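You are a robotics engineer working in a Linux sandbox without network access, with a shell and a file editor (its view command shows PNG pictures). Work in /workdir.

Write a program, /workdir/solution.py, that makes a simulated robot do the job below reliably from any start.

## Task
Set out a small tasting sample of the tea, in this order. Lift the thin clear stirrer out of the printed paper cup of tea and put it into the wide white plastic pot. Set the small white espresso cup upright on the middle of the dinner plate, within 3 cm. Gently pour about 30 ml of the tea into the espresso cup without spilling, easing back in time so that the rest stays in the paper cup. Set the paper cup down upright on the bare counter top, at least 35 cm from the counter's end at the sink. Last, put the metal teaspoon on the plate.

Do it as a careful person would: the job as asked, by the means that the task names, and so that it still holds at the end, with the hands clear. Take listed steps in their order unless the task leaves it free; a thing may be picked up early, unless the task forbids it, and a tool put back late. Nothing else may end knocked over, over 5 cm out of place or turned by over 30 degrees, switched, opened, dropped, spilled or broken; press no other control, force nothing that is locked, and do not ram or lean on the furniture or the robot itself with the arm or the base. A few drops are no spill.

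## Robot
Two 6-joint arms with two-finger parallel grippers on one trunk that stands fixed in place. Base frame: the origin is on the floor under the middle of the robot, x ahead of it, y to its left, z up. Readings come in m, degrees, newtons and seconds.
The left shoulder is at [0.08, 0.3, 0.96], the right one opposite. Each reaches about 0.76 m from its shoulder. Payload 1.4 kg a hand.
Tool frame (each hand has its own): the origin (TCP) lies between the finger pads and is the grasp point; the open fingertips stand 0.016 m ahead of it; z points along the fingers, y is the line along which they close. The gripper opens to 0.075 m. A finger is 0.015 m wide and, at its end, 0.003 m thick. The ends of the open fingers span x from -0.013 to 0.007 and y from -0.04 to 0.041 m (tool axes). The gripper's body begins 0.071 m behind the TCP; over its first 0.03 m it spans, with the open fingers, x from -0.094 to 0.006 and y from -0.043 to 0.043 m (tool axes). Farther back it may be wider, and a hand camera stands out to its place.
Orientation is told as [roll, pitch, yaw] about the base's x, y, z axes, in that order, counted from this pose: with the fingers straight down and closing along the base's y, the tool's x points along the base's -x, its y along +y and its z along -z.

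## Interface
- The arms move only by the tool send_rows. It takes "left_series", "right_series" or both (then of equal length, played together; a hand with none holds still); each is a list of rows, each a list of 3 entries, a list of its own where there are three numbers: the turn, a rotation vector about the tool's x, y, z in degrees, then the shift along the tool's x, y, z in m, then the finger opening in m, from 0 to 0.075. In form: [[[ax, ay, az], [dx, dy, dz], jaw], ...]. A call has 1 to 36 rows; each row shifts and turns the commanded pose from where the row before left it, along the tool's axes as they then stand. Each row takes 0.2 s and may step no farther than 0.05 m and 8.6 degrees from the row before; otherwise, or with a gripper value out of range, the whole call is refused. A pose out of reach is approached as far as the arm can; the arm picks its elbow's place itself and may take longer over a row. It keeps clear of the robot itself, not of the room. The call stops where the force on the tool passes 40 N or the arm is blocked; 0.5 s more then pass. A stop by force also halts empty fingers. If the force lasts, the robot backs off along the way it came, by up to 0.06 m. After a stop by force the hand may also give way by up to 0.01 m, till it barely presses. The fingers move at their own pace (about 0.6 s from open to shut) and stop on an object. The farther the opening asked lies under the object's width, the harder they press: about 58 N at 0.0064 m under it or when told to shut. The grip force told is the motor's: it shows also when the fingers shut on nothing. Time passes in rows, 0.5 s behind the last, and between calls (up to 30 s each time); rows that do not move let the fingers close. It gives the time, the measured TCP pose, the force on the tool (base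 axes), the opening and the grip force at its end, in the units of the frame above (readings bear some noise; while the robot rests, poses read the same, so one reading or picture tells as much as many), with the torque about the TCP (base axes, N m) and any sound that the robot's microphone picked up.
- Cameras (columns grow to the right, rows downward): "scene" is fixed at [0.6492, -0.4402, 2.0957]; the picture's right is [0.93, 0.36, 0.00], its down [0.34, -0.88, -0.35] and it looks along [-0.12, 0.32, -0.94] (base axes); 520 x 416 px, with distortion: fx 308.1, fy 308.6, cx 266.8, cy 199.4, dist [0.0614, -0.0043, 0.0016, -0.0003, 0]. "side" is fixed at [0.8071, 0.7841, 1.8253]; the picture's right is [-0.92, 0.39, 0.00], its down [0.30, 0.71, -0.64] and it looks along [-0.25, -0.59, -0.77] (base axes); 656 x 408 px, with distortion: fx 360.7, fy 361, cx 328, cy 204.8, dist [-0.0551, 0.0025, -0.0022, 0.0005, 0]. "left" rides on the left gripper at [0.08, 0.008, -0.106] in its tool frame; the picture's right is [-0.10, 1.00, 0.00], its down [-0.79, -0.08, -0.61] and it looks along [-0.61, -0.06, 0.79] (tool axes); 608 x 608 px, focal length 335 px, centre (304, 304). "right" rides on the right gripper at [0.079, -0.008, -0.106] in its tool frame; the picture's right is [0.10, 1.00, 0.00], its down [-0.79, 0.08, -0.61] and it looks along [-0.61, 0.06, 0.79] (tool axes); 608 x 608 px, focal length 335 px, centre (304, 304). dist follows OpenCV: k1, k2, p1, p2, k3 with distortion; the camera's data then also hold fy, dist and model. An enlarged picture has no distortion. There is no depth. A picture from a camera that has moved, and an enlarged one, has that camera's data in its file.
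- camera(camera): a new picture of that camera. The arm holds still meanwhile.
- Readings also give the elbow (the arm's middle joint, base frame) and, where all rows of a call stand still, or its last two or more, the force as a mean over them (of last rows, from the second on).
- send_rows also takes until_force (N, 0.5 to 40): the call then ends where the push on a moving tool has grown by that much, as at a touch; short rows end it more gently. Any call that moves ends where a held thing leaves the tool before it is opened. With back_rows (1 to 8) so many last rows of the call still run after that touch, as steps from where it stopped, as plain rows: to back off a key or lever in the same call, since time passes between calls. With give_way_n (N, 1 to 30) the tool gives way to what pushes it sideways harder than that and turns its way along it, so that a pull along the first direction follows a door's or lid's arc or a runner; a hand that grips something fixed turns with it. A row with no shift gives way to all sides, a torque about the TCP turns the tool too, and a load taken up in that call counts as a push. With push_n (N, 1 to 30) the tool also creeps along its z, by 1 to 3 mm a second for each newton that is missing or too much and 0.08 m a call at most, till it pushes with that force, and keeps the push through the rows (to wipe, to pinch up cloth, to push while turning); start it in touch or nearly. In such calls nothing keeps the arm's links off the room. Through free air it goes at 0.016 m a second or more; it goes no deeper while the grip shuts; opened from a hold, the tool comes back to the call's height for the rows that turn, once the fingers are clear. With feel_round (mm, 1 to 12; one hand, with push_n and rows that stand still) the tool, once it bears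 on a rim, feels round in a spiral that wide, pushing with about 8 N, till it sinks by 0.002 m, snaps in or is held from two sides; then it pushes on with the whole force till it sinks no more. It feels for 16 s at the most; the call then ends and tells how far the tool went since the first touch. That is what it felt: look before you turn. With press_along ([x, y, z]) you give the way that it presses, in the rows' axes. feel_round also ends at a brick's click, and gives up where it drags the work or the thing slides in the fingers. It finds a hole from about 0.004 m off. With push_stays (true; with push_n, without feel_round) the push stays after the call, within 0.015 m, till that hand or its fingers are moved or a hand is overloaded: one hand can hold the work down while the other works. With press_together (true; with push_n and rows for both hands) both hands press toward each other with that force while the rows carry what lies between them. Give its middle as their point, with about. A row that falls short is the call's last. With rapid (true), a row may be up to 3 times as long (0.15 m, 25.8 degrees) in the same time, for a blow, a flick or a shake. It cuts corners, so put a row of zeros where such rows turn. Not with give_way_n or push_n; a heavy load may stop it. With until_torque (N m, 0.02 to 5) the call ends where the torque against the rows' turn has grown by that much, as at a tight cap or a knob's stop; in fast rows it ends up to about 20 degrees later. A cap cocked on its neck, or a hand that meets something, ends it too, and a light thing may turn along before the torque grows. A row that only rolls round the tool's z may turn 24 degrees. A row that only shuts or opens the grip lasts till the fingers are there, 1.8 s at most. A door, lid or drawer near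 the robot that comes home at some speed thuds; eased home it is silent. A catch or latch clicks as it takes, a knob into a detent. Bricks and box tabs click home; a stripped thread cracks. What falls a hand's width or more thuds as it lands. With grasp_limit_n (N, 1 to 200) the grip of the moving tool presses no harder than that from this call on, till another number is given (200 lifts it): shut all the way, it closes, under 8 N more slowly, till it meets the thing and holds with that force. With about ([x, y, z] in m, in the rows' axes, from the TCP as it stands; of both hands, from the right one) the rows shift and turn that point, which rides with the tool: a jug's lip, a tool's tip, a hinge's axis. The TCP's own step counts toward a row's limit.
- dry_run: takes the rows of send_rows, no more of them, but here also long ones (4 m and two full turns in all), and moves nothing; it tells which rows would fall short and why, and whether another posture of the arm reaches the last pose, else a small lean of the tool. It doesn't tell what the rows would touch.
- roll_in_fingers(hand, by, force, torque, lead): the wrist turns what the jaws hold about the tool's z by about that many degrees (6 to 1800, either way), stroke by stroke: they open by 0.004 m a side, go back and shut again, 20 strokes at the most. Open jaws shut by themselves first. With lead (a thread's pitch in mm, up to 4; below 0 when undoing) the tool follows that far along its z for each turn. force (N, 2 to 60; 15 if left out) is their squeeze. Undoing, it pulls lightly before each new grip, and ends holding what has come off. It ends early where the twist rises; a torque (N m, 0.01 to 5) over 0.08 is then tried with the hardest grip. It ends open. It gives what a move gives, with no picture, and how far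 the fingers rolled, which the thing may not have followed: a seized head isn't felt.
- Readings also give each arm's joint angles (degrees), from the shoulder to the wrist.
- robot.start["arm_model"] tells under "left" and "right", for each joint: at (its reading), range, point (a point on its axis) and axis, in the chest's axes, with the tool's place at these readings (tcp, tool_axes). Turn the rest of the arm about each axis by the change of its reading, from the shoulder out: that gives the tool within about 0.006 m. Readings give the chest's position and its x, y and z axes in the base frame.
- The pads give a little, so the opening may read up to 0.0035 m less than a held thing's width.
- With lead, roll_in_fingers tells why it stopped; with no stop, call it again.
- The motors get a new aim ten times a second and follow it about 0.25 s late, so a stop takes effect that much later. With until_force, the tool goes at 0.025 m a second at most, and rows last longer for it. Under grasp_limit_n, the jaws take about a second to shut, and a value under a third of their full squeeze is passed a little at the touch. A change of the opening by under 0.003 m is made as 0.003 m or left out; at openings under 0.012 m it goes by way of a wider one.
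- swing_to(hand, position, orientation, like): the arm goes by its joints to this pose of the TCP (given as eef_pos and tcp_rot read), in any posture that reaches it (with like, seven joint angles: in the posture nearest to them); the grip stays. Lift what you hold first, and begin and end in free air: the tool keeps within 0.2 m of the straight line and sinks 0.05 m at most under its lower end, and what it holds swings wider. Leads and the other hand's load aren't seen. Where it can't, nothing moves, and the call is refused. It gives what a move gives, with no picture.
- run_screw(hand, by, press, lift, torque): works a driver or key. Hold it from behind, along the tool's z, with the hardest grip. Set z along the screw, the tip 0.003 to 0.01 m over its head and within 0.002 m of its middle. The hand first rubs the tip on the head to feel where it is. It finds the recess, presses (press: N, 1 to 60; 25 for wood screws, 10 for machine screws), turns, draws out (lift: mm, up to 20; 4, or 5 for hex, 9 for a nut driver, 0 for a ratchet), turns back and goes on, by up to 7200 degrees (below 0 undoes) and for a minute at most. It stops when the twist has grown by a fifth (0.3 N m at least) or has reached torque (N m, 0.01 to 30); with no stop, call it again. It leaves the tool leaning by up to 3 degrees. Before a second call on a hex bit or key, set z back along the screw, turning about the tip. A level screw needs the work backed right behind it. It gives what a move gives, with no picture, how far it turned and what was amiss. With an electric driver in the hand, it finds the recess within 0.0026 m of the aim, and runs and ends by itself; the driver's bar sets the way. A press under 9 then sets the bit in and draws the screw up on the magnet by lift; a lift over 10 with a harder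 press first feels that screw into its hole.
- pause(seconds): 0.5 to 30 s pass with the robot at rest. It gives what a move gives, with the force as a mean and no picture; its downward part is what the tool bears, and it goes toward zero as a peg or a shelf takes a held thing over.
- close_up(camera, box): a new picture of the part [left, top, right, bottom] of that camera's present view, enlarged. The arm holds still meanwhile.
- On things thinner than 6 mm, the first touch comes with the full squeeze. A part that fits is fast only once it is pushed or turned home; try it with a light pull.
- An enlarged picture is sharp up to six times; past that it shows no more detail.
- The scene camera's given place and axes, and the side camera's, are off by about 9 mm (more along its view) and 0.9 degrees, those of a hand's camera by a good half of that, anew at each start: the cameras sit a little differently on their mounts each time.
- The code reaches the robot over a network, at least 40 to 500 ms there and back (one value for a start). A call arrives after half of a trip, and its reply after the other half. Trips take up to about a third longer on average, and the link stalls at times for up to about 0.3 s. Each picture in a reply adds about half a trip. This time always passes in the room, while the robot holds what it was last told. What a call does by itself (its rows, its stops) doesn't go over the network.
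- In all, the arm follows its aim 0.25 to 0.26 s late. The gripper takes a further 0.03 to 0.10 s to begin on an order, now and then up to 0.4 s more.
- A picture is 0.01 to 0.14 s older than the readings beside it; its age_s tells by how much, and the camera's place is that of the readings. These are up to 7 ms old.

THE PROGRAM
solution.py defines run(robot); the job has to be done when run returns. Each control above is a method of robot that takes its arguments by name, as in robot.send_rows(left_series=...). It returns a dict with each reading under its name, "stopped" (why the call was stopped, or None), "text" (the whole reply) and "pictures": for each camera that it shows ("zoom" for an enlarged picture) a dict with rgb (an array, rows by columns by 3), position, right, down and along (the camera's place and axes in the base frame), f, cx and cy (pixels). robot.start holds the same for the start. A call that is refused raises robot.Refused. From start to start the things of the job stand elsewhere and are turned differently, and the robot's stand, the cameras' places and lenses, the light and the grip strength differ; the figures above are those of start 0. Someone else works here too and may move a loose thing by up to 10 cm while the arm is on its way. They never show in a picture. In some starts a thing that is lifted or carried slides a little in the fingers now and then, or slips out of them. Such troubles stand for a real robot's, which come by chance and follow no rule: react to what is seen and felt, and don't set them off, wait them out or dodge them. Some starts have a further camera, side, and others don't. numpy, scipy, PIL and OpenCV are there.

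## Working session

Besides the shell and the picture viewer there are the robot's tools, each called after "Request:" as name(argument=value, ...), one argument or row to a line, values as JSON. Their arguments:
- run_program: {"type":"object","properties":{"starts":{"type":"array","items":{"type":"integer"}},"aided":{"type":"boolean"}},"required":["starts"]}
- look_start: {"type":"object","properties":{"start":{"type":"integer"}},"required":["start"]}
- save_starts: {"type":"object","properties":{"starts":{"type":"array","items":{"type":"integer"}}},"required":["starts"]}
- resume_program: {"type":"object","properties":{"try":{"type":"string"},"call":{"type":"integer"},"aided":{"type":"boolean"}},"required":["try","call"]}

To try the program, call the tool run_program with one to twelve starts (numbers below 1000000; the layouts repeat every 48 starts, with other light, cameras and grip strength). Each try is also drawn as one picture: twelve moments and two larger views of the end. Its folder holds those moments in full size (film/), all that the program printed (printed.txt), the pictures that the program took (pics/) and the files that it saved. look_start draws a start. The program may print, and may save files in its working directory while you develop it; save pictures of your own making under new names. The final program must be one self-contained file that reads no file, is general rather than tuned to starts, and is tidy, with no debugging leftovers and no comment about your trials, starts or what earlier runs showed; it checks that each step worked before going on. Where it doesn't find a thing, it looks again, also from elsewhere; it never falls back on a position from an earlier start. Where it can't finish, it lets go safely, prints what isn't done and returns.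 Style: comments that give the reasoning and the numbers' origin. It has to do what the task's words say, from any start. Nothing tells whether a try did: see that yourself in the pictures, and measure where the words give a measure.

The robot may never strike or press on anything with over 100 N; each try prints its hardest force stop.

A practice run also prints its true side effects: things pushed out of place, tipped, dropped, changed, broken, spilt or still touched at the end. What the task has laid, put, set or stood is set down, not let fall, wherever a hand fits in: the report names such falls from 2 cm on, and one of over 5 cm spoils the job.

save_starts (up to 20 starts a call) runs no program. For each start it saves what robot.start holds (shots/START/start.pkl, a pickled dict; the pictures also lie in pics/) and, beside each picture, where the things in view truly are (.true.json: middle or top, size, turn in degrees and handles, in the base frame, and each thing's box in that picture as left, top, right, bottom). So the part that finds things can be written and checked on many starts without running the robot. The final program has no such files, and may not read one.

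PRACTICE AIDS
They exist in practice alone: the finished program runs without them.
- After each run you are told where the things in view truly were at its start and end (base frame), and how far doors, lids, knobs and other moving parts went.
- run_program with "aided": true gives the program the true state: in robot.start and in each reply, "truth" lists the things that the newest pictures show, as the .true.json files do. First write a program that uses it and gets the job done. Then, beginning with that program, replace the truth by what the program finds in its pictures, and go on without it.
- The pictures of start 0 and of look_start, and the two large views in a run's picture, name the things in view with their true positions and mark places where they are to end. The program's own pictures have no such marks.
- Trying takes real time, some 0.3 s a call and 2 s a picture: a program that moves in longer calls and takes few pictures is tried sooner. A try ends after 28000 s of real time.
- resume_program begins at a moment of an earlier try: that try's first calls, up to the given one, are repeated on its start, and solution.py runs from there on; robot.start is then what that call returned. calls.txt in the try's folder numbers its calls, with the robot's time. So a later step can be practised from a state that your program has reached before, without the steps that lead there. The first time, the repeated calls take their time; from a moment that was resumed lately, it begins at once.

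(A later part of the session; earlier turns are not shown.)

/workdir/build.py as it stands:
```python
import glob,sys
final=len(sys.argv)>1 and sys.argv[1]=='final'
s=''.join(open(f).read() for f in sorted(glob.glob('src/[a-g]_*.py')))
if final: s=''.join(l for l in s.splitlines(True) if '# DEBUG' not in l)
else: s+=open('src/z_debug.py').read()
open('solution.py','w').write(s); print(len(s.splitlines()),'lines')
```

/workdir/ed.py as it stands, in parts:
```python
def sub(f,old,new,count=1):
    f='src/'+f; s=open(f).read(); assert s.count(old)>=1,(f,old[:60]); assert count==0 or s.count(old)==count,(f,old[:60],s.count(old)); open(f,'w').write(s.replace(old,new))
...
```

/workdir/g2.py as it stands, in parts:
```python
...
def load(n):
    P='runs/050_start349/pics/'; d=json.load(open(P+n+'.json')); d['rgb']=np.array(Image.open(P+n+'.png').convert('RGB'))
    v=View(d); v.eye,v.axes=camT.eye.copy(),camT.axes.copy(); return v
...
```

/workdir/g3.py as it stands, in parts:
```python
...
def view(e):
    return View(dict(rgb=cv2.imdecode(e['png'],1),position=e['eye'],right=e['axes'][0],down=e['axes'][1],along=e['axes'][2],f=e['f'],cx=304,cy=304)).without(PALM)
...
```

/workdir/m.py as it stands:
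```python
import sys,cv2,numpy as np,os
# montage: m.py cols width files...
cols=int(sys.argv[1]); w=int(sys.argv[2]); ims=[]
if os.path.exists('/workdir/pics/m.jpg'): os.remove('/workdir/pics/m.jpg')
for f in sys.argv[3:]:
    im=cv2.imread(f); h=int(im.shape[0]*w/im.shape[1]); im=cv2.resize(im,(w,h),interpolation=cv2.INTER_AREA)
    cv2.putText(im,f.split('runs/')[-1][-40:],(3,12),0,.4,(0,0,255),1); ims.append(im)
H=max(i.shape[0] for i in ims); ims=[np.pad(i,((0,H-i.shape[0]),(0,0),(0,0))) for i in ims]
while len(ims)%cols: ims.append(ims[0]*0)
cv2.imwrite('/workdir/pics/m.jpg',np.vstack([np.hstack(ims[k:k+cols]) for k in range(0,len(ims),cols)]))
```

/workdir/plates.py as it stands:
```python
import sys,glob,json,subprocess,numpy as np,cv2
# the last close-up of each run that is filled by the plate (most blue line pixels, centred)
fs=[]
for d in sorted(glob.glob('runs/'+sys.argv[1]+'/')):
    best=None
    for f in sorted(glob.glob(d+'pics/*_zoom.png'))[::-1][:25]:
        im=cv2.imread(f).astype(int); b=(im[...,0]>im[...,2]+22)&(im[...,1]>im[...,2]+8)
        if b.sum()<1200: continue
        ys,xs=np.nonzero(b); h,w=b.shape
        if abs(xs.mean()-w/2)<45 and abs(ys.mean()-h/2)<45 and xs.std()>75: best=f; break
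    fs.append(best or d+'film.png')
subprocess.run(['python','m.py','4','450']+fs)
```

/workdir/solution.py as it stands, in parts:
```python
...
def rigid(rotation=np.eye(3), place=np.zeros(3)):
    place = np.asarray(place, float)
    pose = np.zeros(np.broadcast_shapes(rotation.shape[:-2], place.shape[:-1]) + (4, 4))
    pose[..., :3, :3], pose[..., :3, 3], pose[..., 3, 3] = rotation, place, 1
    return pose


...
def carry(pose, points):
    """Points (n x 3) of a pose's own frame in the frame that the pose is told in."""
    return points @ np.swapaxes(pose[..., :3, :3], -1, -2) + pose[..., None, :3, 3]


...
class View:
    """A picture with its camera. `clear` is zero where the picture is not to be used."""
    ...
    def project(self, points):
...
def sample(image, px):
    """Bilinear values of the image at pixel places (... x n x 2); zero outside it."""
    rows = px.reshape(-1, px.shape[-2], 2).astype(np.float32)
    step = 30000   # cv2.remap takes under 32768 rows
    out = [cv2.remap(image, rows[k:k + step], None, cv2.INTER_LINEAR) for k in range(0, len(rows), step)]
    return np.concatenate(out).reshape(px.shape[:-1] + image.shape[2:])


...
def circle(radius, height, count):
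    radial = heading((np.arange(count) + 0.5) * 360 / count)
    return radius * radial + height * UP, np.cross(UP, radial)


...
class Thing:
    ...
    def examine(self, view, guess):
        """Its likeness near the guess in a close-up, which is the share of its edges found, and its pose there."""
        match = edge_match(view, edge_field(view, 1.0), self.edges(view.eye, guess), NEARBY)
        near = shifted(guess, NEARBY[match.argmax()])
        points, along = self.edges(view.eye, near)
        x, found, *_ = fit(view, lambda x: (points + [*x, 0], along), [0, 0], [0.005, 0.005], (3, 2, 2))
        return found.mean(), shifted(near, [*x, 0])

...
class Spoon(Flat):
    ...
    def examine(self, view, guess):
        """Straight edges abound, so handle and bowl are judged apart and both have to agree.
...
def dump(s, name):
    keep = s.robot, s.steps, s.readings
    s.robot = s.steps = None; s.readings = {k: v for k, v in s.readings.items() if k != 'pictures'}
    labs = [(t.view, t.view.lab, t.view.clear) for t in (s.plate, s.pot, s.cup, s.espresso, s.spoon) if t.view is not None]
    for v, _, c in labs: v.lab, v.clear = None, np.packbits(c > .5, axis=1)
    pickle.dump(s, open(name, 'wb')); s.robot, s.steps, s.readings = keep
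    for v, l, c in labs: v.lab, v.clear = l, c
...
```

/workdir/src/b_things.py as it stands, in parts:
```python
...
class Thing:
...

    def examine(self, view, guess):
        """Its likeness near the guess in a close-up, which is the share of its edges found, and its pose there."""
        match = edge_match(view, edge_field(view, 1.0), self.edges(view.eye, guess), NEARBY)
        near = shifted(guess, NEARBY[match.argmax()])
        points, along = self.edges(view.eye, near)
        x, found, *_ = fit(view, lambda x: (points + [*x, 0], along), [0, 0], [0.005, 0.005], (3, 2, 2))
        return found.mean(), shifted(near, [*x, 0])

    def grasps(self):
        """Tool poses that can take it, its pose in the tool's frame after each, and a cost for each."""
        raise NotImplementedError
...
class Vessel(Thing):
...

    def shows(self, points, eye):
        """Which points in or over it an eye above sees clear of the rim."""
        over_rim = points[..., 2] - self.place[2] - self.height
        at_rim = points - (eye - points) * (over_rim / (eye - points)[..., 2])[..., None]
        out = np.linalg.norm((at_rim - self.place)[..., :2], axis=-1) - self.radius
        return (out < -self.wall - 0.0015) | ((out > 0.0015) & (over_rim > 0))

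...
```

```bash
cd /workdir && grep -n -E "map|plan|examine|While" runs/054_start74944/trace.txt | head -50; ls runs/054_start74944 | head -40; cat src/z_debug.py
```

```text
9:  6 examine dinner plate 0.99 [ 0.6929 -0.3342  0.85  ] 0.0
10:  8 examine dinner plate 0.99 [ 0.6928 -0.3342  0.85  ] 0.0
15:  10 examine plastic pot 0.78 [ 0.6466 -0.7049  0.85  ] 0.0
20:  12 examine paper cup 0.65 [ 0.5331 -0.6199  0.85  ] 0.0
25:  14 examine espresso cup 0.72 [ 0.7617 -0.1037  0.85  ] 0.0
30:  19 examine teaspoon 0.7 [ 0.3809 -0.636   0.85  ] 82.0
33:  map tea None sample 0.0 handle -60.0 front/end 0.293 -0.820 real 77
36:  plan stirrer right 0.74 az -43.0 pitch 28.0
57:  43 examine dinner plate 0.99 [ 0.6928 -0.3342  0.85  ] 0.0
58:  44 examine plastic pot 0.78 [ 0.6467 -0.7049  0.85  ] 0.0
59:  45 examine paper cup 0.67 [ 0.5358 -0.618   0.85  ] 0.0
60:  46 examine espresso cup 0.71 [ 0.7617 -0.1038  0.85  ] -60.0
61:  47 examine teaspoon 0.73 [ 0.3747 -0.646   0.85  ] 84.0
64:  map tea None sample 0.0 handle -60.0 front/end 0.293 -0.820 real 245
65:While trying to set the espresso cup on the plate: neither arm can reach the espresso cup and take it on.
66:  49 examine dinner plate 0.99 [ 0.6928 -0.3342  0.85  ] 0.0
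67:  50 examine plastic pot 0.78 [ 0.6467 -0.7049  0.85  ] 0.0
68:  51 examine paper cup 0.7 [ 0.536 -0.618  0.85 ] 0.0
69:  52 examine espresso cup 0.71 [ 0.7617 -0.1038  0.85  ] -60.0
70:  53 examine teaspoon 0.72 [ 0.38   -0.6373  0.85  ] 80.0
73:  map tea None sample 0.0 handle -60.0 front/end 0.293 -0.820 real 279
74:While trying to set the espresso cup on the plate: neither arm can reach the espresso cup and take it on.
75:  55 examine dinner plate 0.99 [ 0.6928 -0.3342  0.85  ] 0.0
76:  56 examine plastic pot 0.79 [ 0.6467 -0.7049  0.85  ] 0.0
77:  57 examine paper cup 0.7 [ 0.536 -0.618  0.85 ] 0.0
78:  58 examine espresso cup 0.73 [ 0.7617 -0.1038  0.85  ] -60.0
79:  59 examine teaspoon 0.72 [ 0.3802 -0.6364  0.85  ] 80.0
82:  map tea None sample 0.0 handle -60.0 front/end 0.293 -0.820 real 307
83:While trying to set the espresso cup on the plate: neither arm can reach the espresso cup and take it on.
84:  61 examine dinner plate 0.99 [ 0.6928 -0.3342  0.85  ] 0.0
85:  62 examine plastic pot 0.78 [ 0.6467 -0.7049  0.85  ] 0.0
86:  63 examine paper cup 0.7 [ 0.536 -0.618  0.85 ] 0.0
87:  64 examine espresso cup 0.75 [ 0.7617 -0.1038  0.85  ] -60.0
88:  65 examine teaspoon 0.74 [ 0.3803 -0.637   0.85  ] 80.0
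91:  map tea None sample 0.0 handle -60.0 front/end 0.293 -0.820 real 342
92:While trying to set the espresso cup on the plate: neither arm can reach the espresso cup and take it on.
93:  67 examine dinner plate 0.99 [ 0.6928 -0.3342  0.85  ] 0.0
94:  68 examine plastic pot 0.78 [ 0.6467 -0.7049  0.85  ] 0.0
95:  69 examine paper cup 0.7 [ 0.536 -0.618  0.85 ] 0.0
96:  70 examine espresso cup 0.77 [ 0.7617 -0.1038  0.85  ] -60.0
97:  71 examine teaspoon 0.73 [ 0.3803 -0.6366  0.85  ] 80.0
100:  map tea None sample 0.0 handle -60.0 front/end 0.293 -0.820 real 384
101:While trying to set the espresso cup on the plate: neither arm can reach the espresso cup and take it on.
102:  73 examine dinner plate 0.99 [ 0.6928 -0.3342  0.85  ] 0.0
103:  74 examine plastic pot 0.78 [ 0.6467 -0.7049  0.85  ] 0.0
104:  75 examine paper cup 0.71 [ 0.536 -0.618  0.85 ] 0.0
105:  76 examine espresso cup 0.76 [ 0.7617 -0.1038  0.85  ] -60.0
106:  77 examine teaspoon 0.73 [ 0.3803 -0.6369  0.85  ] 80.0
109:  map tea None sample 0.0 handle -60.0 front/end 0.293 -0.820 real 415
110:While trying to set the espresso cup on the plate: neither arm can reach the espresso cup and take it on.
calls.txt
chart_018.png
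dbg_006_examine_dinner.jpg
dbg_008_examine_dinner.jpg
dbg_010_examine_plastic.jpg
dbg_012_examine_paper.jpg
dbg_014_examine_espresso.jpg
dbg_019_examine_teaspoon.jpg
dbg_020_stirrer_paper.jpg
dbg_020_stirrer_plastic.jpg
dbg_022_sight_dinner.jpg
dbg_024_sight_paper.jpg
dbg_026_sight_paper.jpg
dbg_029_sight_paper.jpg
dbg_034_sight_plastic.jpg
dbg_043_examine_dinner.jpg
dbg_044_examine_plastic.jpg
dbg_045_examine_paper.jpg
dbg_046_examine_espresso.jpg
dbg_047_examine_teaspoon.jpg
dbg_048_stirrer_paper.jpg
dbg_048_stirrer_plastic.jpg
dbg_049_examine_dinner.jpg
dbg_050_examine_plastic.jpg
dbg_051_examine_paper.jpg
dbg_052_examine_espresso.jpg
dbg_053_examine_teaspoon.jpg
dbg_054_stirrer_paper.jpg
dbg_054_stirrer_plastic.jpg
dbg_055_examine_dinner.jpg
dbg_056_examine_plastic.jpg
dbg_057_examine_paper.jpg
dbg_058_examine_espresso.jpg
dbg_059_examine_teaspoon.jpg
dbg_060_stirrer_paper.jpg
dbg_060_stirrer_plastic.jpg
dbg_061_examine_dinner.jpg
dbg_062_examine_plastic.jpg
dbg_063_examine_paper.jpg
dbg_064_examine_espresso.jpg


import pickle, time, traceback
np.set_printoptions(suppress=True, linewidth=200)
_call = Cell.call
LOG = []
LEADS = []
T0 = time.time()
def call(s, name, **kw):
    r = _call(s, name, **kw)
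    tag = getattr(s, 'stage', 'start')
    LOG.append((name, {k: v for k, v in kw.items() if 'series' not in k}, {k: v for k, v in r.items() if k != 'text'} if name != 'send_rows' else {'text': r['text']}, {k: v for k, v in s.readings.items() if k not in ('pictures', 'text')}, tag))
    if name == 'send_rows':
        h = 'right' if 'right_series' in kw else 'left'; a = s.arms[h == 'left']
        out('%d t=%.1f' % (len(LOG) - 1, r['time_s']), h[0], len(kw[h + '_series']), a.pose[:3, 3].round(4), r[h + '_tcp_rot'], 'F', r[h + '_contact_force'], 'w', r[h + '_gripper_width'], r[h + '_gripper_force'],
            *[l for l in r['text'].split('\n') if l and not l.startswith(('left_', 'right_', 'chest', 'time')) and 'joints allow' not in l], r['stopped'] or '')
    return r
LINES = []
def out(*a): LINES.append(' '.join(map(str, a)))
def both(*a): out(*a); _print(*a)
_print = print
print = both
def note(s, kind, arm, view, outline, thing, share, T):
    n = len(LOG) - 1
    if view is not None and outline is not None:
        im = view.rgb[:, :, ::-1].astype(np.uint8).copy(); im[view.clear < .5] //= 2
        for u in view.project(outline[0]): cv2.circle(im, (int(u[0] * 16), int(u[1] * 16)), 12, (0, 255, 0), -1, cv2.LINE_AA, 4)
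        cv2.imwrite('dbg_%03d_%s_%s.jpg' % (n, kind, thing.name.split()[0]), im)
    if kind == 'film':
        v = view.moved(arm.pose); out('  %d film' % n, *np.r_[v.eye, v.axes.ravel(), s.espresso.place, tilt_of(arm.pose @ arm.grip)].round(4))
    elif kind == 'sight':
        out('  %d sight' % n, thing.name, 'ok' if share[0] else 'FAIL', {t.name.split()[0]: round(float(v), 2) for t, v in share[1].items()}, 'z %.1f' % np.linalg.norm(share[2][:6]), 'change', ((T[:3, 3] - arm.pose[:3, 3]) * 1000).round(1), np.degrees(rotvec_of(T[:3, :3] @ arm.pose[:3, :3].T)).round(1), 'off', ((T[:3, 3] - arm.reading()[:3, 3]) * 1000).round())
    elif kind == 'grip': out('  %d grip' % n, thing.name, np.round(share, 2), (T[:3, 3] * 1000).round(1), np.degrees(rotvec_of(T[:3, :3])).round(1))
    elif kind in ('examine', 'peak'):
        out('  %d' % n, kind, thing.name, round(float(share), 2), T[:3, 3].round(4), bearing(T[:3, 0]).round())
        if kind == 'peak' and thing.name == 'teaspoon': cv2.imwrite('chart_%03d.png' % n, view.rgb[:, :, ::-1].astype(np.uint8))
    elif kind == 'stirrer': out('  %d stirrer in' % n, thing.name, round(float(share), 2), 'lean', bearing(T[:3, 2]).round(), tilt_of(T).round())
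    elif kind == 'plan':
        if T is not None: out('  plan', thing.name, arm.side, round(share, 2), 'az', bearing(T[:3, 2]).round(), 'pitch', (tilt_of(T) - 90).round())
    elif kind == 'map': dump(s, 'state_%03d.pkl' % len(LOG)); out('  map tea', s.tea and round(s.tea, 1), 'sample', round(s.sample, 1), 'handle', s.espresso.pose is not None and bearing(s.espresso.pose[:3, 0]).round(), 'front/end %.3f %.3f' % (s.front, s.end), 'real %.0f' % (time.time() - T0))
    else: out('  %d ' % n + kind, np.round(share, 4 if kind == 'level' else 2))
def dump(s, name):
    keep = s.robot, s.steps, s.readings
    s.robot = s.steps = None; s.readings = {k: v for k, v in s.readings.items() if k != 'pictures'}
    labs = [(t.view, t.view.lab, t.view.clear) for t in (s.plate, s.pot, s.cup, s.espresso, s.spoon) if t.view is not None]
    for v, _, c in labs: v.lab, v.clear = None, np.packbits(c > .5, axis=1)
    pickle.dump(s, open(name, 'wb')); s.robot, s.steps, s.readings = keep
    for v, l, c in labs: v.lab, v.clear = l, c
import sys, types
if __name__ != 'solution':
    _m = sys.modules['solution'] = types.ModuleType('solution')
    for _n, _c in list(globals().items()):
        if isinstance(_c, type) and _c.__module__ == __name__: _c.__module__ = 'solution'; setattr(_m, _n, _c)
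class Unp(pickle.Unpickler):
    def find_class(s, m, n): return globals()[n] if n in globals() and not m.startswith(('numpy', 'builtins', 'collections')) else super().find_class(m, n)
def restore(robot, name):
    import types
    old = Unp(open(name, 'rb')).load(); old.robot = robot
    for v in {id(t.view): t.view for t in (old.plate, old.pot, old.cup, old.espresso, old.spoon) if t.view is not None}.values():
        v.clear = np.unpackbits(v.clear, axis=1)[:, :v.rgb.shape[1]].astype(np.float32)
        v.lab = cv2.GaussianBlur(cv2.cvtColor(v.rgb.astype(np.float32) / 255, cv2.COLOR_RGB2Lab), (0, 0), 0.8)
    d = dict(old.__dict__); init = Cell.__init__; Cell.__init__ = lambda *a: None
    Job.__init__(old, robot); Cell.__init__ = init; d.pop('steps'); old.__dict__.update(d)
    return old
Cell.call, Cell.note = call, note
_run = run
def run(robot):
    try: _run(robot)
    except Exception: both(traceback.format_exc())
    finally:
        open('trace.txt', 'w').write('\n'.join(LINES) + '\n')
        for e in LOG:
            for p in e[2].get('pictures', {}).values(): p['rgb'] = cv2.imencode('.png', p['rgb'])[1]
        pickle.dump(LOG, open('log.pkl', 'wb')); pickle.dump(LEADS, open('leads.pkl', 'wb'))
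```

```bash
cd /workdir && sed -n 9,35p runs/054_start74944/trace.txt; python m.py 2 600 runs/054_start74944/dbg_014_examine_espresso.jpg runs/054_start74944/pics/000_scene.png
```

```text
  6 examine dinner plate 0.99 [ 0.6929 -0.3342  0.85  ] 0.0
  8 examine dinner plate 0.99 [ 0.6928 -0.3342  0.85  ] 0.0
  9 peak plastic pot 0.87 [ 0.6522 -0.7059  0.85  ] 0.0
  9 peak plastic pot 0.48 [ 0.8902 -0.6226  0.85  ] 0.0
  9 peak plastic pot 0.48 [ 0.8878 -0.0894  0.85  ] 0.0
  9 peak plastic pot 0.47 [ 0.8878 -0.6773  0.85  ] 0.0
  10 examine plastic pot 0.78 [ 0.6466 -0.7049  0.85  ] 0.0
  11 peak paper cup 0.69 [ 0.5354 -0.621   0.85  ] 0.0
  11 peak paper cup 0.57 [0.3957 0.0774 0.85  ] 0.0
  11 peak paper cup 0.55 [ 0.7658 -0.1042  0.85  ] 0.0
  11 peak paper cup 0.51 [ 0.4539 -0.0227  0.85  ] 0.0
  12 examine paper cup 0.65 [ 0.5331 -0.6199  0.85  ] 0.0
  13 peak espresso cup 0.7 [ 0.7589 -0.1036  0.85  ] 0.0
  13 peak espresso cup 0.65 [ 0.3547 -0.4958  0.85  ] 0.0
  13 peak espresso cup 0.53 [ 0.8521 -0.1562  0.85  ] 0.0
  13 peak espresso cup 0.51 [ 0.4408 -0.0199  0.85  ] 0.0
  14 examine espresso cup 0.72 [ 0.7617 -0.1037  0.85  ] 0.0
  18 peak teaspoon 0.64 [ 0.3789 -0.6467  0.85  ] 90.0
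  18 peak teaspoon 0.37 [ 0.4347 -0.8098  0.85  ] 12.0
  18 peak teaspoon 0.37 [ 0.5803 -0.3283  0.85  ] 96.0
  18 peak teaspoon 0.37 [ 0.7794 -0.4148  0.85  ] 36.0
  19 examine teaspoon 0.7 [ 0.3809 -0.636   0.85  ] 82.0
  20 stirrer in paper cup 42.64 lean -43.0 30.0
  20 stirrer in plastic pot -2.93 lean 71.0 25.0
  map tea None sample 0.0 handle -60.0 front/end 0.293 -0.820 real 77
21 t=33.7 r 11 [ 0.4107 -0.381   1.1071] [1.2, -43.8, -14.1] F [3.5, -2.4, 3.4] w 0.075 0.0 
  22 sight dinner plate ok {'dinner': 0.89, 'plastic': 0.68, 'paper': 0.67, 'espresso': 0.34} z 1.9 change [-13.2 -13.1  -9.7] [ 2.7  3.2 -1.8] off [-13. -13. -10.]
```

View /workdir/pics/m.jpg

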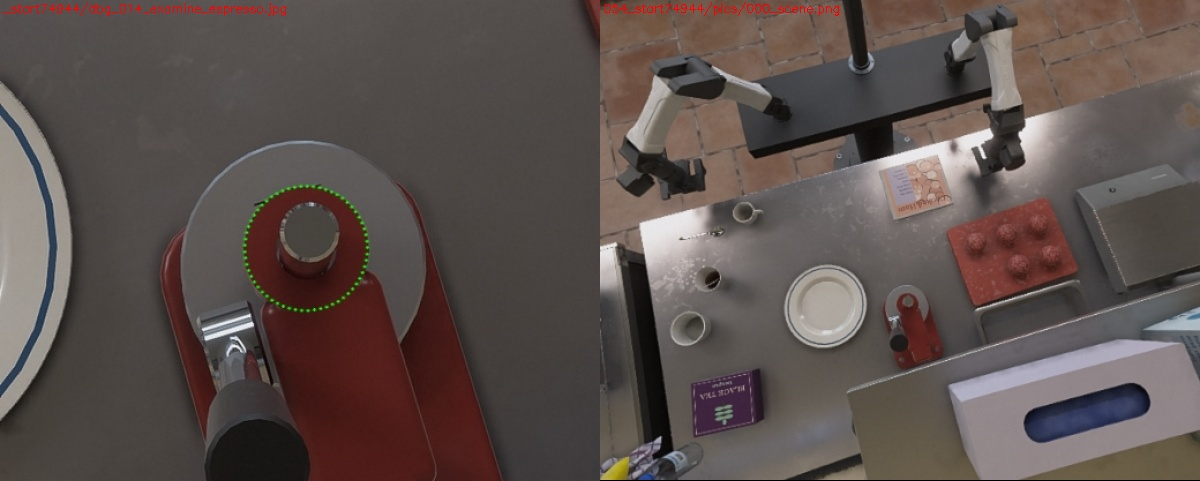

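```bash
cd /workdir && ls shots | wc -l; ls shots | tr '\n' ' '; echo; cat tools.py | head -80; ls runs/*/log.pkl | wc -l; du -sh runs; df -h . | tail -1; sed -n 1,40p g9.py
```

```text
60
0 1 10 11 12 13 14 15 16 17 18 188 19 20 21 22 227 23 234 24 25 26 27 28 29 3 30 31 32 33 34 349 35 36 37 38 39 4 40 41 42 43 44 45 47 48 49 5 51 52 53 54 55 56 57 59 6 7 8 9 
import pickle, json, glob, os, numpy as np, cv2
def starts(): return sorted(int(p.split('/')[1]) for p in glob.glob('shots/*/start.pkl'))
def load(s): return pickle.load(open(f'shots/{s}/start.pkl','rb'))
def truth(s):
    T={}
    for f in glob.glob(f'shots/{s}/pics/*.true.json'):
        for t in json.load(open(f))['things']: T.setdefault(t['name'],t)
    if 'deli pot' in T: T['plastic pot']=T['deli pot']
    if 'drink stirrer' in T: T['stirrer']=T['drink stirrer']
    return T
def montage(ims,out,cols=3,w=None,labels=None):
    ims=[cv2.imread(i) if isinstance(i,str) else i for i in ims]
    ims=[cv2.cvtColor(i,cv2.COLOR_GRAY2BGR) if i.ndim==2 else i for i in ims]
    if w: ims=[cv2.resize(i,(w,int(i.shape[0]*w/i.shape[1])),interpolation=cv2.INTER_AREA if i.shape[1]>w else cv2.INTER_CUBIC) for i in ims]
    H=max(i.shape[0] for i in ims);W=max(i.shape[1] for i in ims)
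    rows=(len(ims)+cols-1)//cols; M=np.zeros((rows*H,cols*W,3),np.uint8)
    for k,i in enumerate(ims):
        i=np.ascontiguousarray(i).copy()
        if labels: cv2.putText(i,str(labels[k]),(3,16),0,.55,(0,255,0),2)
        M[k//cols*H:k//cols*H+i.shape[0],k%cols*W:k%cols*W+i.shape[1]]=i
    cv2.imwrite(out,M)
from scipy.spatial.transform import Rotation as Rot
R0=np.diag([-1.,1,-1])
def pose(r,h): return np.array(r[h+'_eef_pos']), Rot.from_euler('xyz',r[h+'_tcp_rot'],degrees=True).as_matrix()@R0
def project(p,X):
    X=np.atleast_2d(X)-p['position']; x=X@p['right']; y=X@p['down']; z=X@p['along']; x=x/z;y=y/z
    if 'dist' in p:
        k1,k2,p1,p2,k3=p['dist']; r2=x*x+y*y; k=1+k1*r2+k2*r2**2+k3*r2**3
        x,y=x*k+2*p1*x*y+p2*(r2+2*x*x), y*k+p1*(r2+2*y*y)+2*p2*x*y
    return np.c_[p['f']*x+p['cx'],p.get('fy',p['f'])*y+p['cy']]
def circ(c,r,z,n=72):
    a=np.linspace(0,2*np.pi,n,endpoint=False); return np.c_[c[0]+r*np.cos(a),c[1]+r*np.sin(a),np.full(n,z)]
def dots(im,uv,col=(0,255,0),r=1):
    for u in uv:
        if np.all(np.abs(u)<5000): cv2.circle(im,(int(round(u[0]*16)),int(round(u[1]*16))),int(r*16),col,-1,cv2.LINE_AA,4)
159
17G	runs
/dev/vda        252G   20G   62G  25% /
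from g3 import *
res=pickle.load(open('grips_new.pkl','rb')); zs=np.arange(-0.003,0.092,0.00025); acc=[];ims=[]
for i,e in enumerate(data):
    if e['kind']!='paper' or res[i]['sh'].min()<.8: continue
    arm.load,_=nominal(e); v=view(e); g=res[i]['grip']; eye=g[:3,:3].T@(v.eye-g[:3,3])
    o=heading(bearing(eye)+np.arange(-60,61,1.)); r=0.0234+zs/0.0884*0.0114
    P=carry(g,(r[:,None,None]*o+zs[:,None,None]*UP).reshape(-1,3)).reshape(len(zs),-1,3)*[1,.89,1]
    lab=sample(v.lab,v.project(P)); d=np.linalg.norm(lab[2:]-lab[:-2],axis=-1)/2*1.4
    acc.append((d**2/(d**2+1))[:,15:-15].mean(1)); ims.append(sample(v.rgb,v.project(P)))
A=np.array(acc); m=np.median(A,0); lo=np.percentile(A,10,axis=0)
for k in range(1,len(m)-1):
    if m[k]>m[k-1] and m[k]>=m[k+1] and m[k]>.1: print('%.2f mm  %.2f %.2f'%(zs[k+1]*1000,m[k],lo[k]))
sel=ims[::len(ims)//28][:28]
cv2.imwrite('pics/m.jpg',np.vstack([np.hstack(sel[:14]),np.hstack(sel[14:])])[:,:,::-1])
```

```bash
cd /workdir && python plates.py '053_*'
```

```text
(no output)
```

View /workdir/pics/m.jpg

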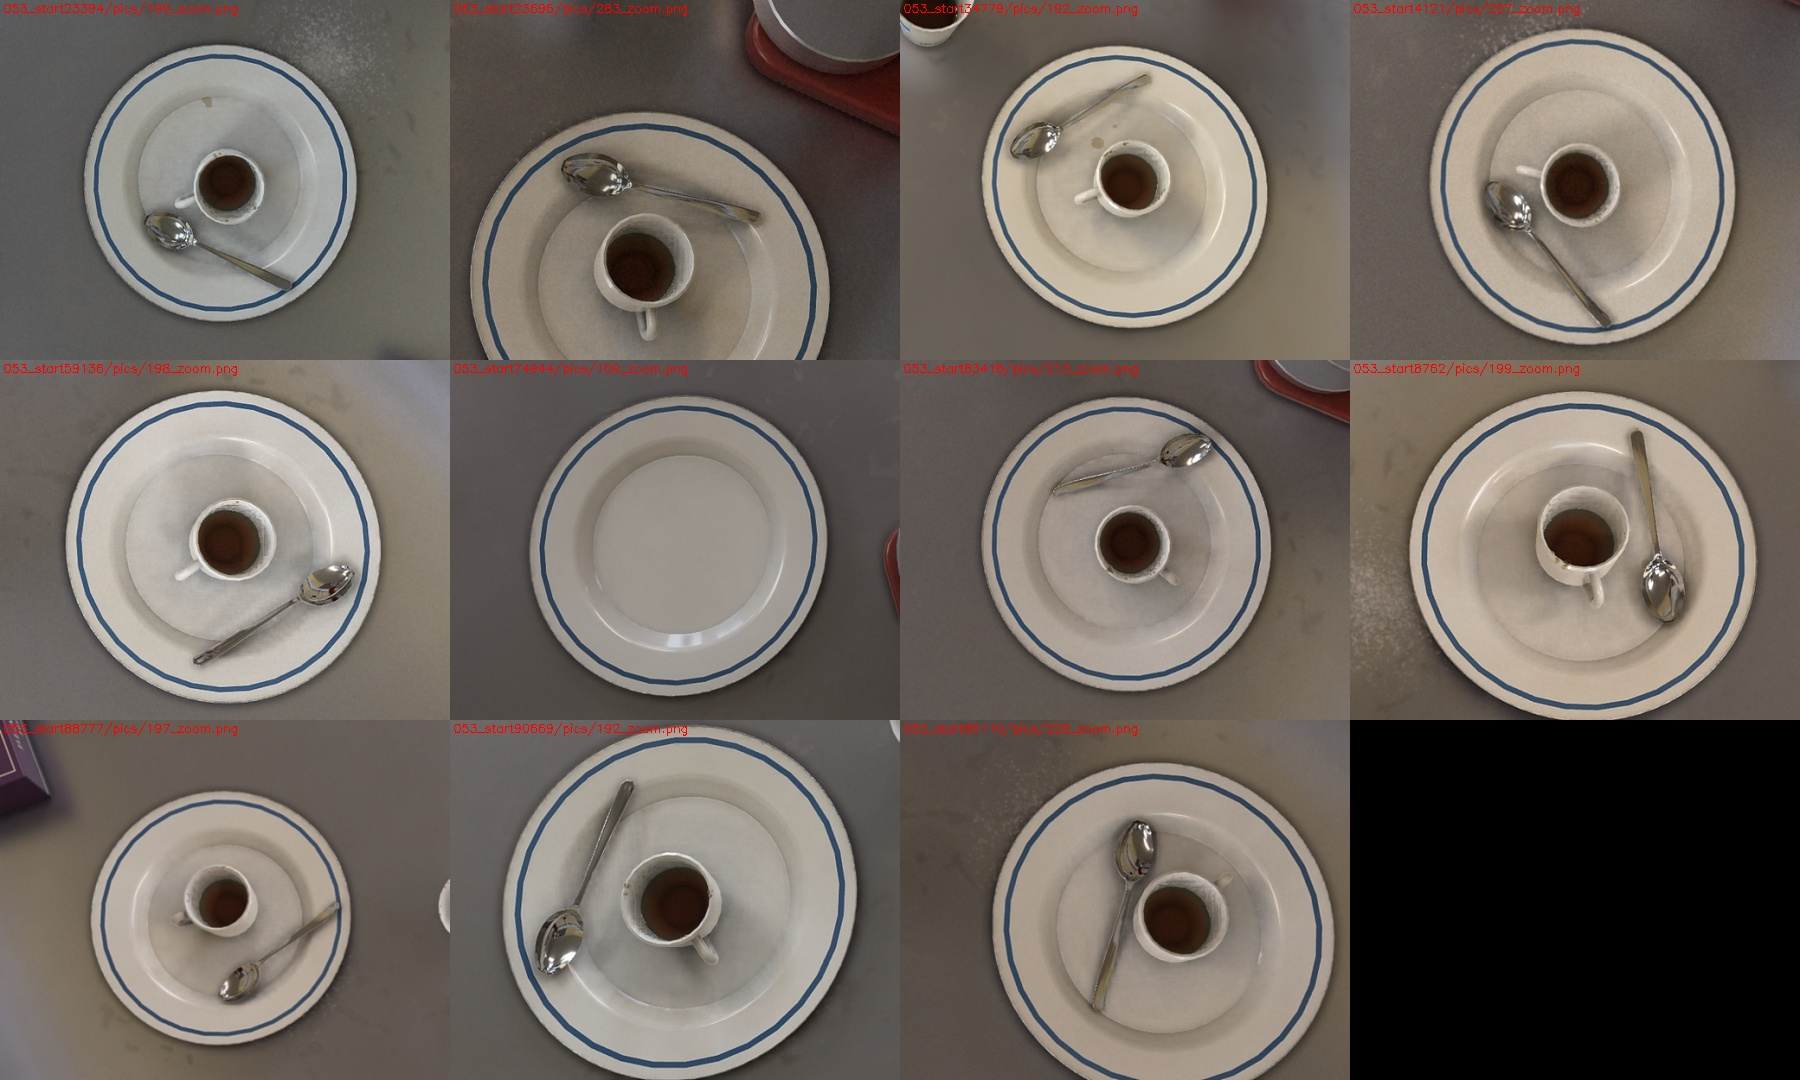

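```bash
cd /workdir && cat > w1.py <<'E'
import glob, re, pickle, sys, numpy as np, cv2
import solution as S
from solution import *
print=S._print
from multiprocessing import Pool
K={'plastic pot':Pot,'paper cup':PaperCup,'espresso cup':EspressoCup}
def feats(v,t,pose):
    out=[]
    for d in (0.0005,0.0017,0.003):
        lab=sample(v.lab,v.project(carry(pose,circle(t.radius-d,t.height,72)[0])))
        out+=list(np.median(lab,0))
    return out
def one(d):
    R=[]
    try: L=pickle.load(open(d+'/log.pkl','rb')); T=open(d+'/trace.txt').read()
    except Exception: return R
    for m in re.finditer(r'^\s*(\d+) examine (plastic pot|paper cup|espresso cup) ([\d.-]+) \[([^\]]*)\]',T,re.M):
        n,name,sh,pos=int(m[1]),m[2],float(m[3]),np.array(m[4].split(),float)
        e=L[n]
        if e[0]!='close_up' or e[1].get('camera')!='scene': continue
        p=dict(e[2]['pictures']['zoom']); p['rgb']=cv2.imdecode(p['rgb'],1); v=View(p); t=K[name]()
        t.pose=rigid(place=pos); s2,pose=Thing.examine(t,v,t.pose)
        R.append((d,n,name,sh,s2,*pos,*feats(v,t,pose),np.percentile(v.lab[...,0],50),np.percentile(v.lab[...,0],99)))
    return R
if __name__=='__main__':
    ds=sorted(d[:-8] for d in glob.glob('runs/0[2-9]*/log.pkl'))
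    with Pool(2) as P: R=sum(P.map(one,ds,1),[])
    pickle.dump(R,open('white.pkl','wb')); print(len(R))
E
time timeout 560 python w1.py
```

```text
2130
real	1m28.846s
user	2m31.831s
sys	0m14.751s
```

```bash
cd /workdir && cat > w2.py <<'E'
import pickle, numpy as np
np.set_printoptions(suppress=True,linewidth=200,precision=2)
R=pickle.load(open('white.pkl','rb'))
for name in ('plastic pot','paper cup','espresso cup'):
    rs=[r for r in R if r[2]==name and '74944' not in r[0]]
    A=np.array([r[3:] for r in rs]); ok=(A[:,0]>.55)&(A[:,1]>.5)
    print(name,len(rs),ok.sum(),'share pct',np.percentile(A[ok,0],[0,1,5,25,50,95]))
    for k in range(3):
        L,a,b=A[ok,5+3*k:8+3*k].T
        print('  ring',k,'L',np.percentile(L,[0,1,5,50,100]),'a',np.percentile(a,[0,1,50,99,100]),'b',np.percentile(b,[0,1,50,99,100]),'C/L',np.percentile(np.hypot(a,b)/L,[50,99,100]))
    print('  low shares',[(r[0][5:],r[1],r[3],np.round(r[5:7],2).tolist(),np.round(r[11:14]).tolist()) for r in rs if .4<r[3]<=.6][:30])
for r in R:
    if '74944' in r[0] and r[2]=='espresso cup': print(np.array(r[3:])); break
E
python w2.py
```

```text
plastic pot 616 581 share pct [0.56 0.64 0.74 0.86 0.92 0.97]
  ring 0 L [47.09 50.73 56.37 67.72 86.34] a [-3.32 -2.24  0.81  5.15  5.3 ] b [-8.25  0.4   4.66 12.83 13.1 ] C/L [0.07 0.21 0.21]
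  ring 1 L [54.01 54.74 57.26 69.83 86.68] a [-3.42 -2.27  0.71  5.36  5.5 ] b [-6.02  0.09  5.   11.62 11.83] C/L [0.07 0.19 0.19]
  ring 2 L [44.34 44.53 51.21 64.21 84.84] a [-3.4  -2.28  0.67  4.81  4.89] b [-4.67  0.97  5.1  10.6  10.73] C/L [0.08 0.18 0.19]
  low shares [('036_start232', 46, 0.6, [0.68, -0.54], [75.0, 0.0, 0.0]), ('036_start232', 73, 0.6, [0.68, -0.54], [75.0, 0.0, 0.0]), ('036_start232', 136, 0.57, [0.68, -0.54], [70.0, 0.0, 0.0]), ('049_start324', 45, 0.55, [0.63, -0.55], [70.0, -1.0, 8.0]), ('049_start324', 50, 0.51, [0.63, -0.55], [73.0, -1.0, 8.0]), ('049_start324', 54, 0.52, [0.63, -0.55], [74.0, -1.0, 8.0]), ('049_start324', 83, 0.56, [0.63, -0.55], [73.0, -1.0, 8.0]), ('049_start324', 88, 0.52, [0.63, -0.55], [72.0, -1.0, 8.0]), ('049_start324', 92, 0.55, [0.63, -0.55], [74.0, -1.0, 8.0]), ('049_start324', 149, 0.5, [0.63, -0.55], [68.0, -1.0, 7.0]), ('049_start324', 154, 0.54, [0.63, -0.55], [73.0, -1.0, 8.0]), ('049_start324', 158, 0.52, [0.63, -0.55], [68.0, -1.0, 7.0]), ('049_start324', 182, 0.52, [0.63, -0.55], [74.0, -1.0, 7.0]), ('049_start324', 187, 0.53, [0.63, -0.55], [73.0, -1.0, 8.0]), ('049_start324', 191, 0.5, [0.63, -0.55], [74.0, -1.0, 7.0])]
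paper cup 645 596 share pct [0.56 0.61 0.66 0.76 0.81 0.94]
  ring 0 L [46.12 47.95 51.15 63.22 80.16] a [-2.54 -1.29  1.62  5.81  5.99] b [-7.69  0.08  4.18 10.55 11.59] C/L [0.07 0.18 0.19]
  ring 1 L [42.23 43.45 47.52 61.26 77.43] a [-2.61 -1.2   1.65  5.72  5.81] b [-4.12  1.17  4.15 10.33 11.37] C/L [0.07 0.19 0.21]
  ring 2 L [37.97 40.1  44.13 56.06 72.3 ] a [-2.59 -1.08  1.64  5.51  5.61] b [-2.95  1.38  4.03 10.18 11.04] C/L [0.08 0.2  0.22]
  low shares [('020_start16', 176, 0.43, [0.41, 0.11], [64.0, 6.0, 9.0]), ('020_start41', 12, 0.43, [0.46, -0.33], [42.0, 2.0, 4.0]), ('021_start14', 12, 0.47, [0.48, -0.22], [35.0, 3.0, 7.0]), ('021_start15', 45, 0.6, [0.55, -0.51], [59.0, 4.0, 7.0]), ('021_start6', 12, 0.43, [0.48, -0.23], [38.0, 1.0, 7.0]), ('022_start6', 12, 0.44, [0.48, -0.23], [38.0, 1.0, 7.0]), ('025_start119', 12, 0.41, [0.38, -0.19], [41.0, 1.0, 2.0]), ('026_start121', 190, 0.56, [0.54, -0.02], [61.0, 2.0, 8.0]), ('026_start121', 194, 0.56, [0.54, -0.02], [60.0, 2.0, 8.0]), ('026_start121', 198, 0.56, [0.54, -0.02], [61.0, 2.0, 8.0]), ('027_start35', 12, 0.42, [0.42, -0.24], [41.0, 1.0, 3.0]), ('027_start40', 13, 0.51, [0.68, -0.49], [36.0, 1.0, 4.0]), ('036_start235', 138, 0.6, [0.47, -0.04], [70.0, 3.0, 8.0]), ('049_start307', 12, 0.54, [0.58, -0.05], [73.0, -1.0, 5.0])]
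espresso cup 839 767 share pct [0.58 0.66 0.71 0.76 0.84 0.99]
  ring 0 L [28.25 48.91 49.67 65.35 82.12] a [-3.4  -1.93  1.29  5.9  26.88] b [-5.64  1.85  6.34 13.09 16.53] C/L [0.1  0.21 1.12]
  ring 1 L [27.98 53.57 56.48 69.64 83.5 ] a [-3.64 -2.31  1.12  5.79 30.02] b [-5.46  1.73  6.61 13.33 18.79] C/L [0.1  0.23 1.27]
  ring 2 L [27.85 45.73 49.66 61.65 81.5 ] a [-3.61 -2.2   1.01  5.41 29.99] b [-4.16  2.89  6.96 12.99 18.93] C/L [0.11 0.22 1.27]
  low shares [('026_start122', 75, 0.5, [0.77, 0.37], [30.0, 27.0, 18.0]), ('026_start122', 77, 0.49, [0.66, 0.36], [30.0, 26.0, 18.0]), ('026_start122', 117, 0.53, [0.77, 0.37], [30.0, 26.0, 18.0]), ('026_start122', 118, 0.49, [0.66, 0.36], [30.0, 26.0, 18.0]), ('026_start122', 130, 0.53, [0.77, 0.37], [30.0, 26.0, 18.0]), ('026_start122', 133, 0.42, [0.5, -0.28], [32.0, 2.0, 6.0]), ('026_start122', 134, 0.49, [0.66, 0.36], [30.0, 26.0, 18.0]), ('026_start122', 135, 0.47, [0.77, 0.37], [30.0, 26.0, 18.0]), ('026_start122', 137, 0.55, [0.77, 0.37], [30.0, 26.0, 17.0]), ('026_start122', 147, 0.54, [0.77, 0.37], [30.0, 26.0, 18.0]), ('026_start122', 151, 0.47, [0.66, 0.36], [30.0, 26.0, 18.0]), ('026_start122', 153, 0.5, [0.67, 0.47], [30.0, 26.0, 17.0]), ('026_start122', 154, 0.49, [0.77, 0.37], [29.0, 26.0, 17.0]), ('026_start122', 161, 0.53, [0.77, 0.37], [30.0, 26.0, 18.0]), ('026_start122', 171, 0.52, [0.77, 0.37], [29.0, 26.0, 18.0]), ('026_start122', 175, 0.49, [0.66, 0.36], [30.0, 26.0, 18.0]), ('026_start122', 177, 0.51, [0.77, 0.37], [31.0, 27.0, 18.0]), ('026_start122', 178, 0.53, [0.77, 0.37], [30.0, 26.0, 18.0]), ('026_start122', 188, 0.54, [0.77, 0.37], [29.0, 26.0, 18.0]), ('026_start122', 192, 0.47, [0.66, 0.36], [30.0, 26.0, 18.0]), ('026_start122', 194, 0.5, [0.77, 0.37], [30.0, 26.0, 18.0]), ('026_start122',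 195, 0.55, [0.77, 0.37], [30.0, 26.0, 18.0]), ('026_start122', 205, 0.54, [0.77, 0.37], [30.0, 26.0, 18.0]), ('026_start122', 210, 0.47, [0.66, 0.36], [30.0, 26.0, 18.0]), ('026_start122', 211, 0.51, [0.77, 0.37], [30.0, 27.0, 18.0]), ('026_start122', 212, 0.5, [0.77, 0.37], [30.0, 27.0, 18.0]), ('026_start122', 220, 0.55, [0.77, 0.37], [30.0, 26.0, 18.0]), ('026_start122', 230, 0.53, [0.77, 0.37], [30.0, 26.0, 17.0]), ('026_start122', 234, 0.5, [0.66, 0.36], [30.0, 26.0, 18.0]), ('026_start122', 236, 0.51, [0.77, 0.37], [30.0, 27.0, 18.0])]
[ 0.72  0.79  0.76 -0.1   0.85 19.4  19.78 11.65 19.31 23.39 14.03 19.32 23.5  14.3  30.25 64.26]
```

```bash
cd /workdir && cat ed.py && python - <<'E'
from ed import sub
sub('b_things.py','''    def shows(self, points, eye):
''','''    def examine(self, view, guess):
        """From above, any disc of its size has its edges, so its rim also has to be white. That is over 40 in
        lightness with a chroma under a quarter of it; meat and red paint have a chroma as great as their lightness."""
        likeness, pose = super().examine(view, guess)
        rim = carry(pose, circle(self.radius - 0.0017, self.height, 72)[0])
        light, *hue = np.median(sample(view.lab, view.project(rim)), axis=0)
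        return likeness * (light > 30 and np.hypot(*hue) < 0.5 * light), pose

    def shows(self, points, eye):
''')
E
python build.py
python - <<'E'
import random
random.seed(7)
s=[x for x in random.sample(range(100000,999999),140) if x%48 not in (2,46)]
for k in range(0,120,20): print(s[k:k+20])
E
```

```text
def sub(f,old,new,count=1):
    f='src/'+f; s=open(f).read(); assert s.count(old)>=1,(f,old[:60]); assert count==0 or s.count(old)==count,(f,old[:60],s.count(old)); open(f,'w').write(s.replace(old,new))
def between(f,a,b,new):
    f='src/'+f; s=open(f).read(); i=s.index(a); j=s.index(b,i) if b else len(s); open(f,'w').write(s[:i]+new+s[j:])
2135 lines
[439563, 258176, 514002, 782554, 150631, 175954, 961168, 661913, 198702, 483452, 711097, 160816, 632084, 325127, 139317, 190122, 554710, 538485, 173248, 352353]
[195119, 677814, 545140, 161981, 967017, 692921, 229815, 334083, 761259, 757911, 711316, 164867, 705136, 713984, 515949, 151998, 331821, 148845, 683705, 239643]
[403677, 539499, 251262, 666950, 223514, 698646, 423466, 687472, 955770, 815131, 289505, 208061, 709851, 698951, 769949, 296997, 490487, 202163, 674351, 846702]
[165839, 691783, 162496, 749078, 315963, 620528, 813451, 657549, 548363, 914983, 429407, 588218, 714006, 575198, 479146, 414328, 360494, 932967, 288499, 832948]
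[355953, 185831, 702326, 414834, 650708, 619167, 460160, 864878, 570636, 401924, 738539, 176756, 223800, 636800, 538433, 272975, 893919, 458671, 259367, 612714]
[542182, 141111, 800675, 901710, 685184, 700861, 927425, 958105, 428988, 456644, 829070, 467188, 723241, 620801, 708064, 935601, 578365, 172103, 980770, 383051]
```

Request:
save_starts(
  starts=[439563,258176,514002,782554,150631,175954,961168,661913,198702,483452,711097,160816,632084,325127,139317,190122,554710,538485,173248,352353],
)

```text
shots/439563: start.pkl, pics/000_scene.true.json, pics/000_right.true.json, pics/000_left.true.json, pics/000_side.true.json
shots/258176: start.pkl, pics/000_scene.true.json, pics/000_right.true.json, pics/000_left.true.json, pics/000_side.true.json
shots/514002: start.pkl, pics/000_scene.true.json, pics/000_right.true.json, pics/000_left.true.json, pics/000_side.true.json
start 782554: the simulator could not run this start; take another
shots/150631: start.pkl, pics/000_scene.true.json, pics/000_right.true.json, pics/000_left.true.json, pics/000_side.true.json
shots/175954: start.pkl, pics/000_scene.true.json, pics/000_right.true.json, pics/000_left.true.json, pics/000_side.true.json
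shots/961168: start.pkl, pics/000_scene.true.json, pics/000_right.true.json, pics/000_left.true.json, pics/000_side.true.json
shots/661913: start.pkl, pics/000_scene.true.json, pics/000_right.true.json, pics/000_left.true.json, pics/000_side.true.json
shots/198702: start.pkl, pics/000_scene.true.json, pics/000_right.true.json, pics/000_left.true.json, pics/000_side.true.json
shots/483452: start.pkl, pics/000_scene.true.json, pics/000_right.true.json, pics/000_left.true.json, pics/000_side.true.json
shots/711097: start.pkl, pics/000_scene.true.json, pics/000_right.true.json, pics/000_left.true.json, pics/000_side.true.json
shots/160816: start.pkl, pics/000_scene.true.json, pics/000_right.true.json, pics/000_left.true.json, pics/000_side.true.json
shots/632084: start.pkl, pics/000_scene.true.json, pics/000_right.true.json, pics/000_left.true.json, pics/000_side.true.json
shots/325127: start.pkl, pics/000_scene.true.json, pics/000_right.true.json, pics/000_left.true.json, pics/000_side.true.json
shots/139317: start.pkl, pics/000_scene.true.json, pics/000_right.true.json, pics/000_left.true.json, pics/000_side.true.json
shots/190122: start.pkl, pics/000_scene.true.json, pics/000_right.true.json, pics/000_left.true.json, pics/000_side.true.json
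shots/554710: start.pkl, pics/000_scene.true.json, pics/000_right.true.json, pics/000_left.true.json, pics/000_side.true.json
shots/538485: start.pkl, pics/000_scene.true.json, pics/000_right.true.json, pics/000_left.true.json, pics/000_side.true.json
shots/173248: start.pkl, pics/000_scene.true.json, pics/000_right.true.json, pics/000_left.true.json, pics/000_side.true.json
shots/352353: start.pkl, pics/000_scene.true.json, pics/000_right.true.json, pics/000_left.true.json, pics/000_side.true.json
```

```bash
cd /workdir; cat fake.py | head -70
```

```text
"""kinematic stand-in for the robot: catches exceptions and infeasible poses without pictures"""
import numpy as np, copy
from tools import *
class Fake:
    class Refused(Exception): pass
    def __init__(s,start):
        s.start=load(start); s.r={k:v for k,v in s.start.items() if k!='pictures'}; s.r['text']=''; s.rows=0; s.cmd={}; s.soft=lambda h,p,R:(p,R); s.calls=0
    def send_rows(s,**kw):
        for h in ('left','right'):
            if h+'_series' not in kw: continue
            p,R=s.cmd.get(h) or pose(s.r,h); rows=kw[h+'_series']; assert 1<=len(rows)<=36
            for a,d,j in rows:
                if np.linalg.norm(a)>8.6 or np.linalg.norm(d)>.05 or not 0<=j<=.075: raise s.Refused(str((a,d,j)))
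                p=p+R@d; R=R@Rot.from_rotvec(a,degrees=True).as_matrix()
            s.cmd[h]=(p,R); p,R=s.soft(h,p,R)
            s.r=dict(s.r); s.r[h+'_eef_pos']=p.round(5).tolist(); s.r[h+'_tcp_rot']=Rot.from_matrix(R@R0).as_euler('xyz',degrees=True).round(3).tolist(); s.r[h+'_gripper_width']=j
        s.r['time_s']+=.2*len(rows)+.8; s.calls+=1
        return s.r
    def pause(s,seconds): return s.r
    def camera(s,camera): return {'pictures':{camera:s.start['pictures'][camera]},'stopped':None,'text':''}
    def close_up(s,camera,box): return {'pictures':{'zoom':s.start['pictures'][camera]},'stopped':None,'text':''}
```

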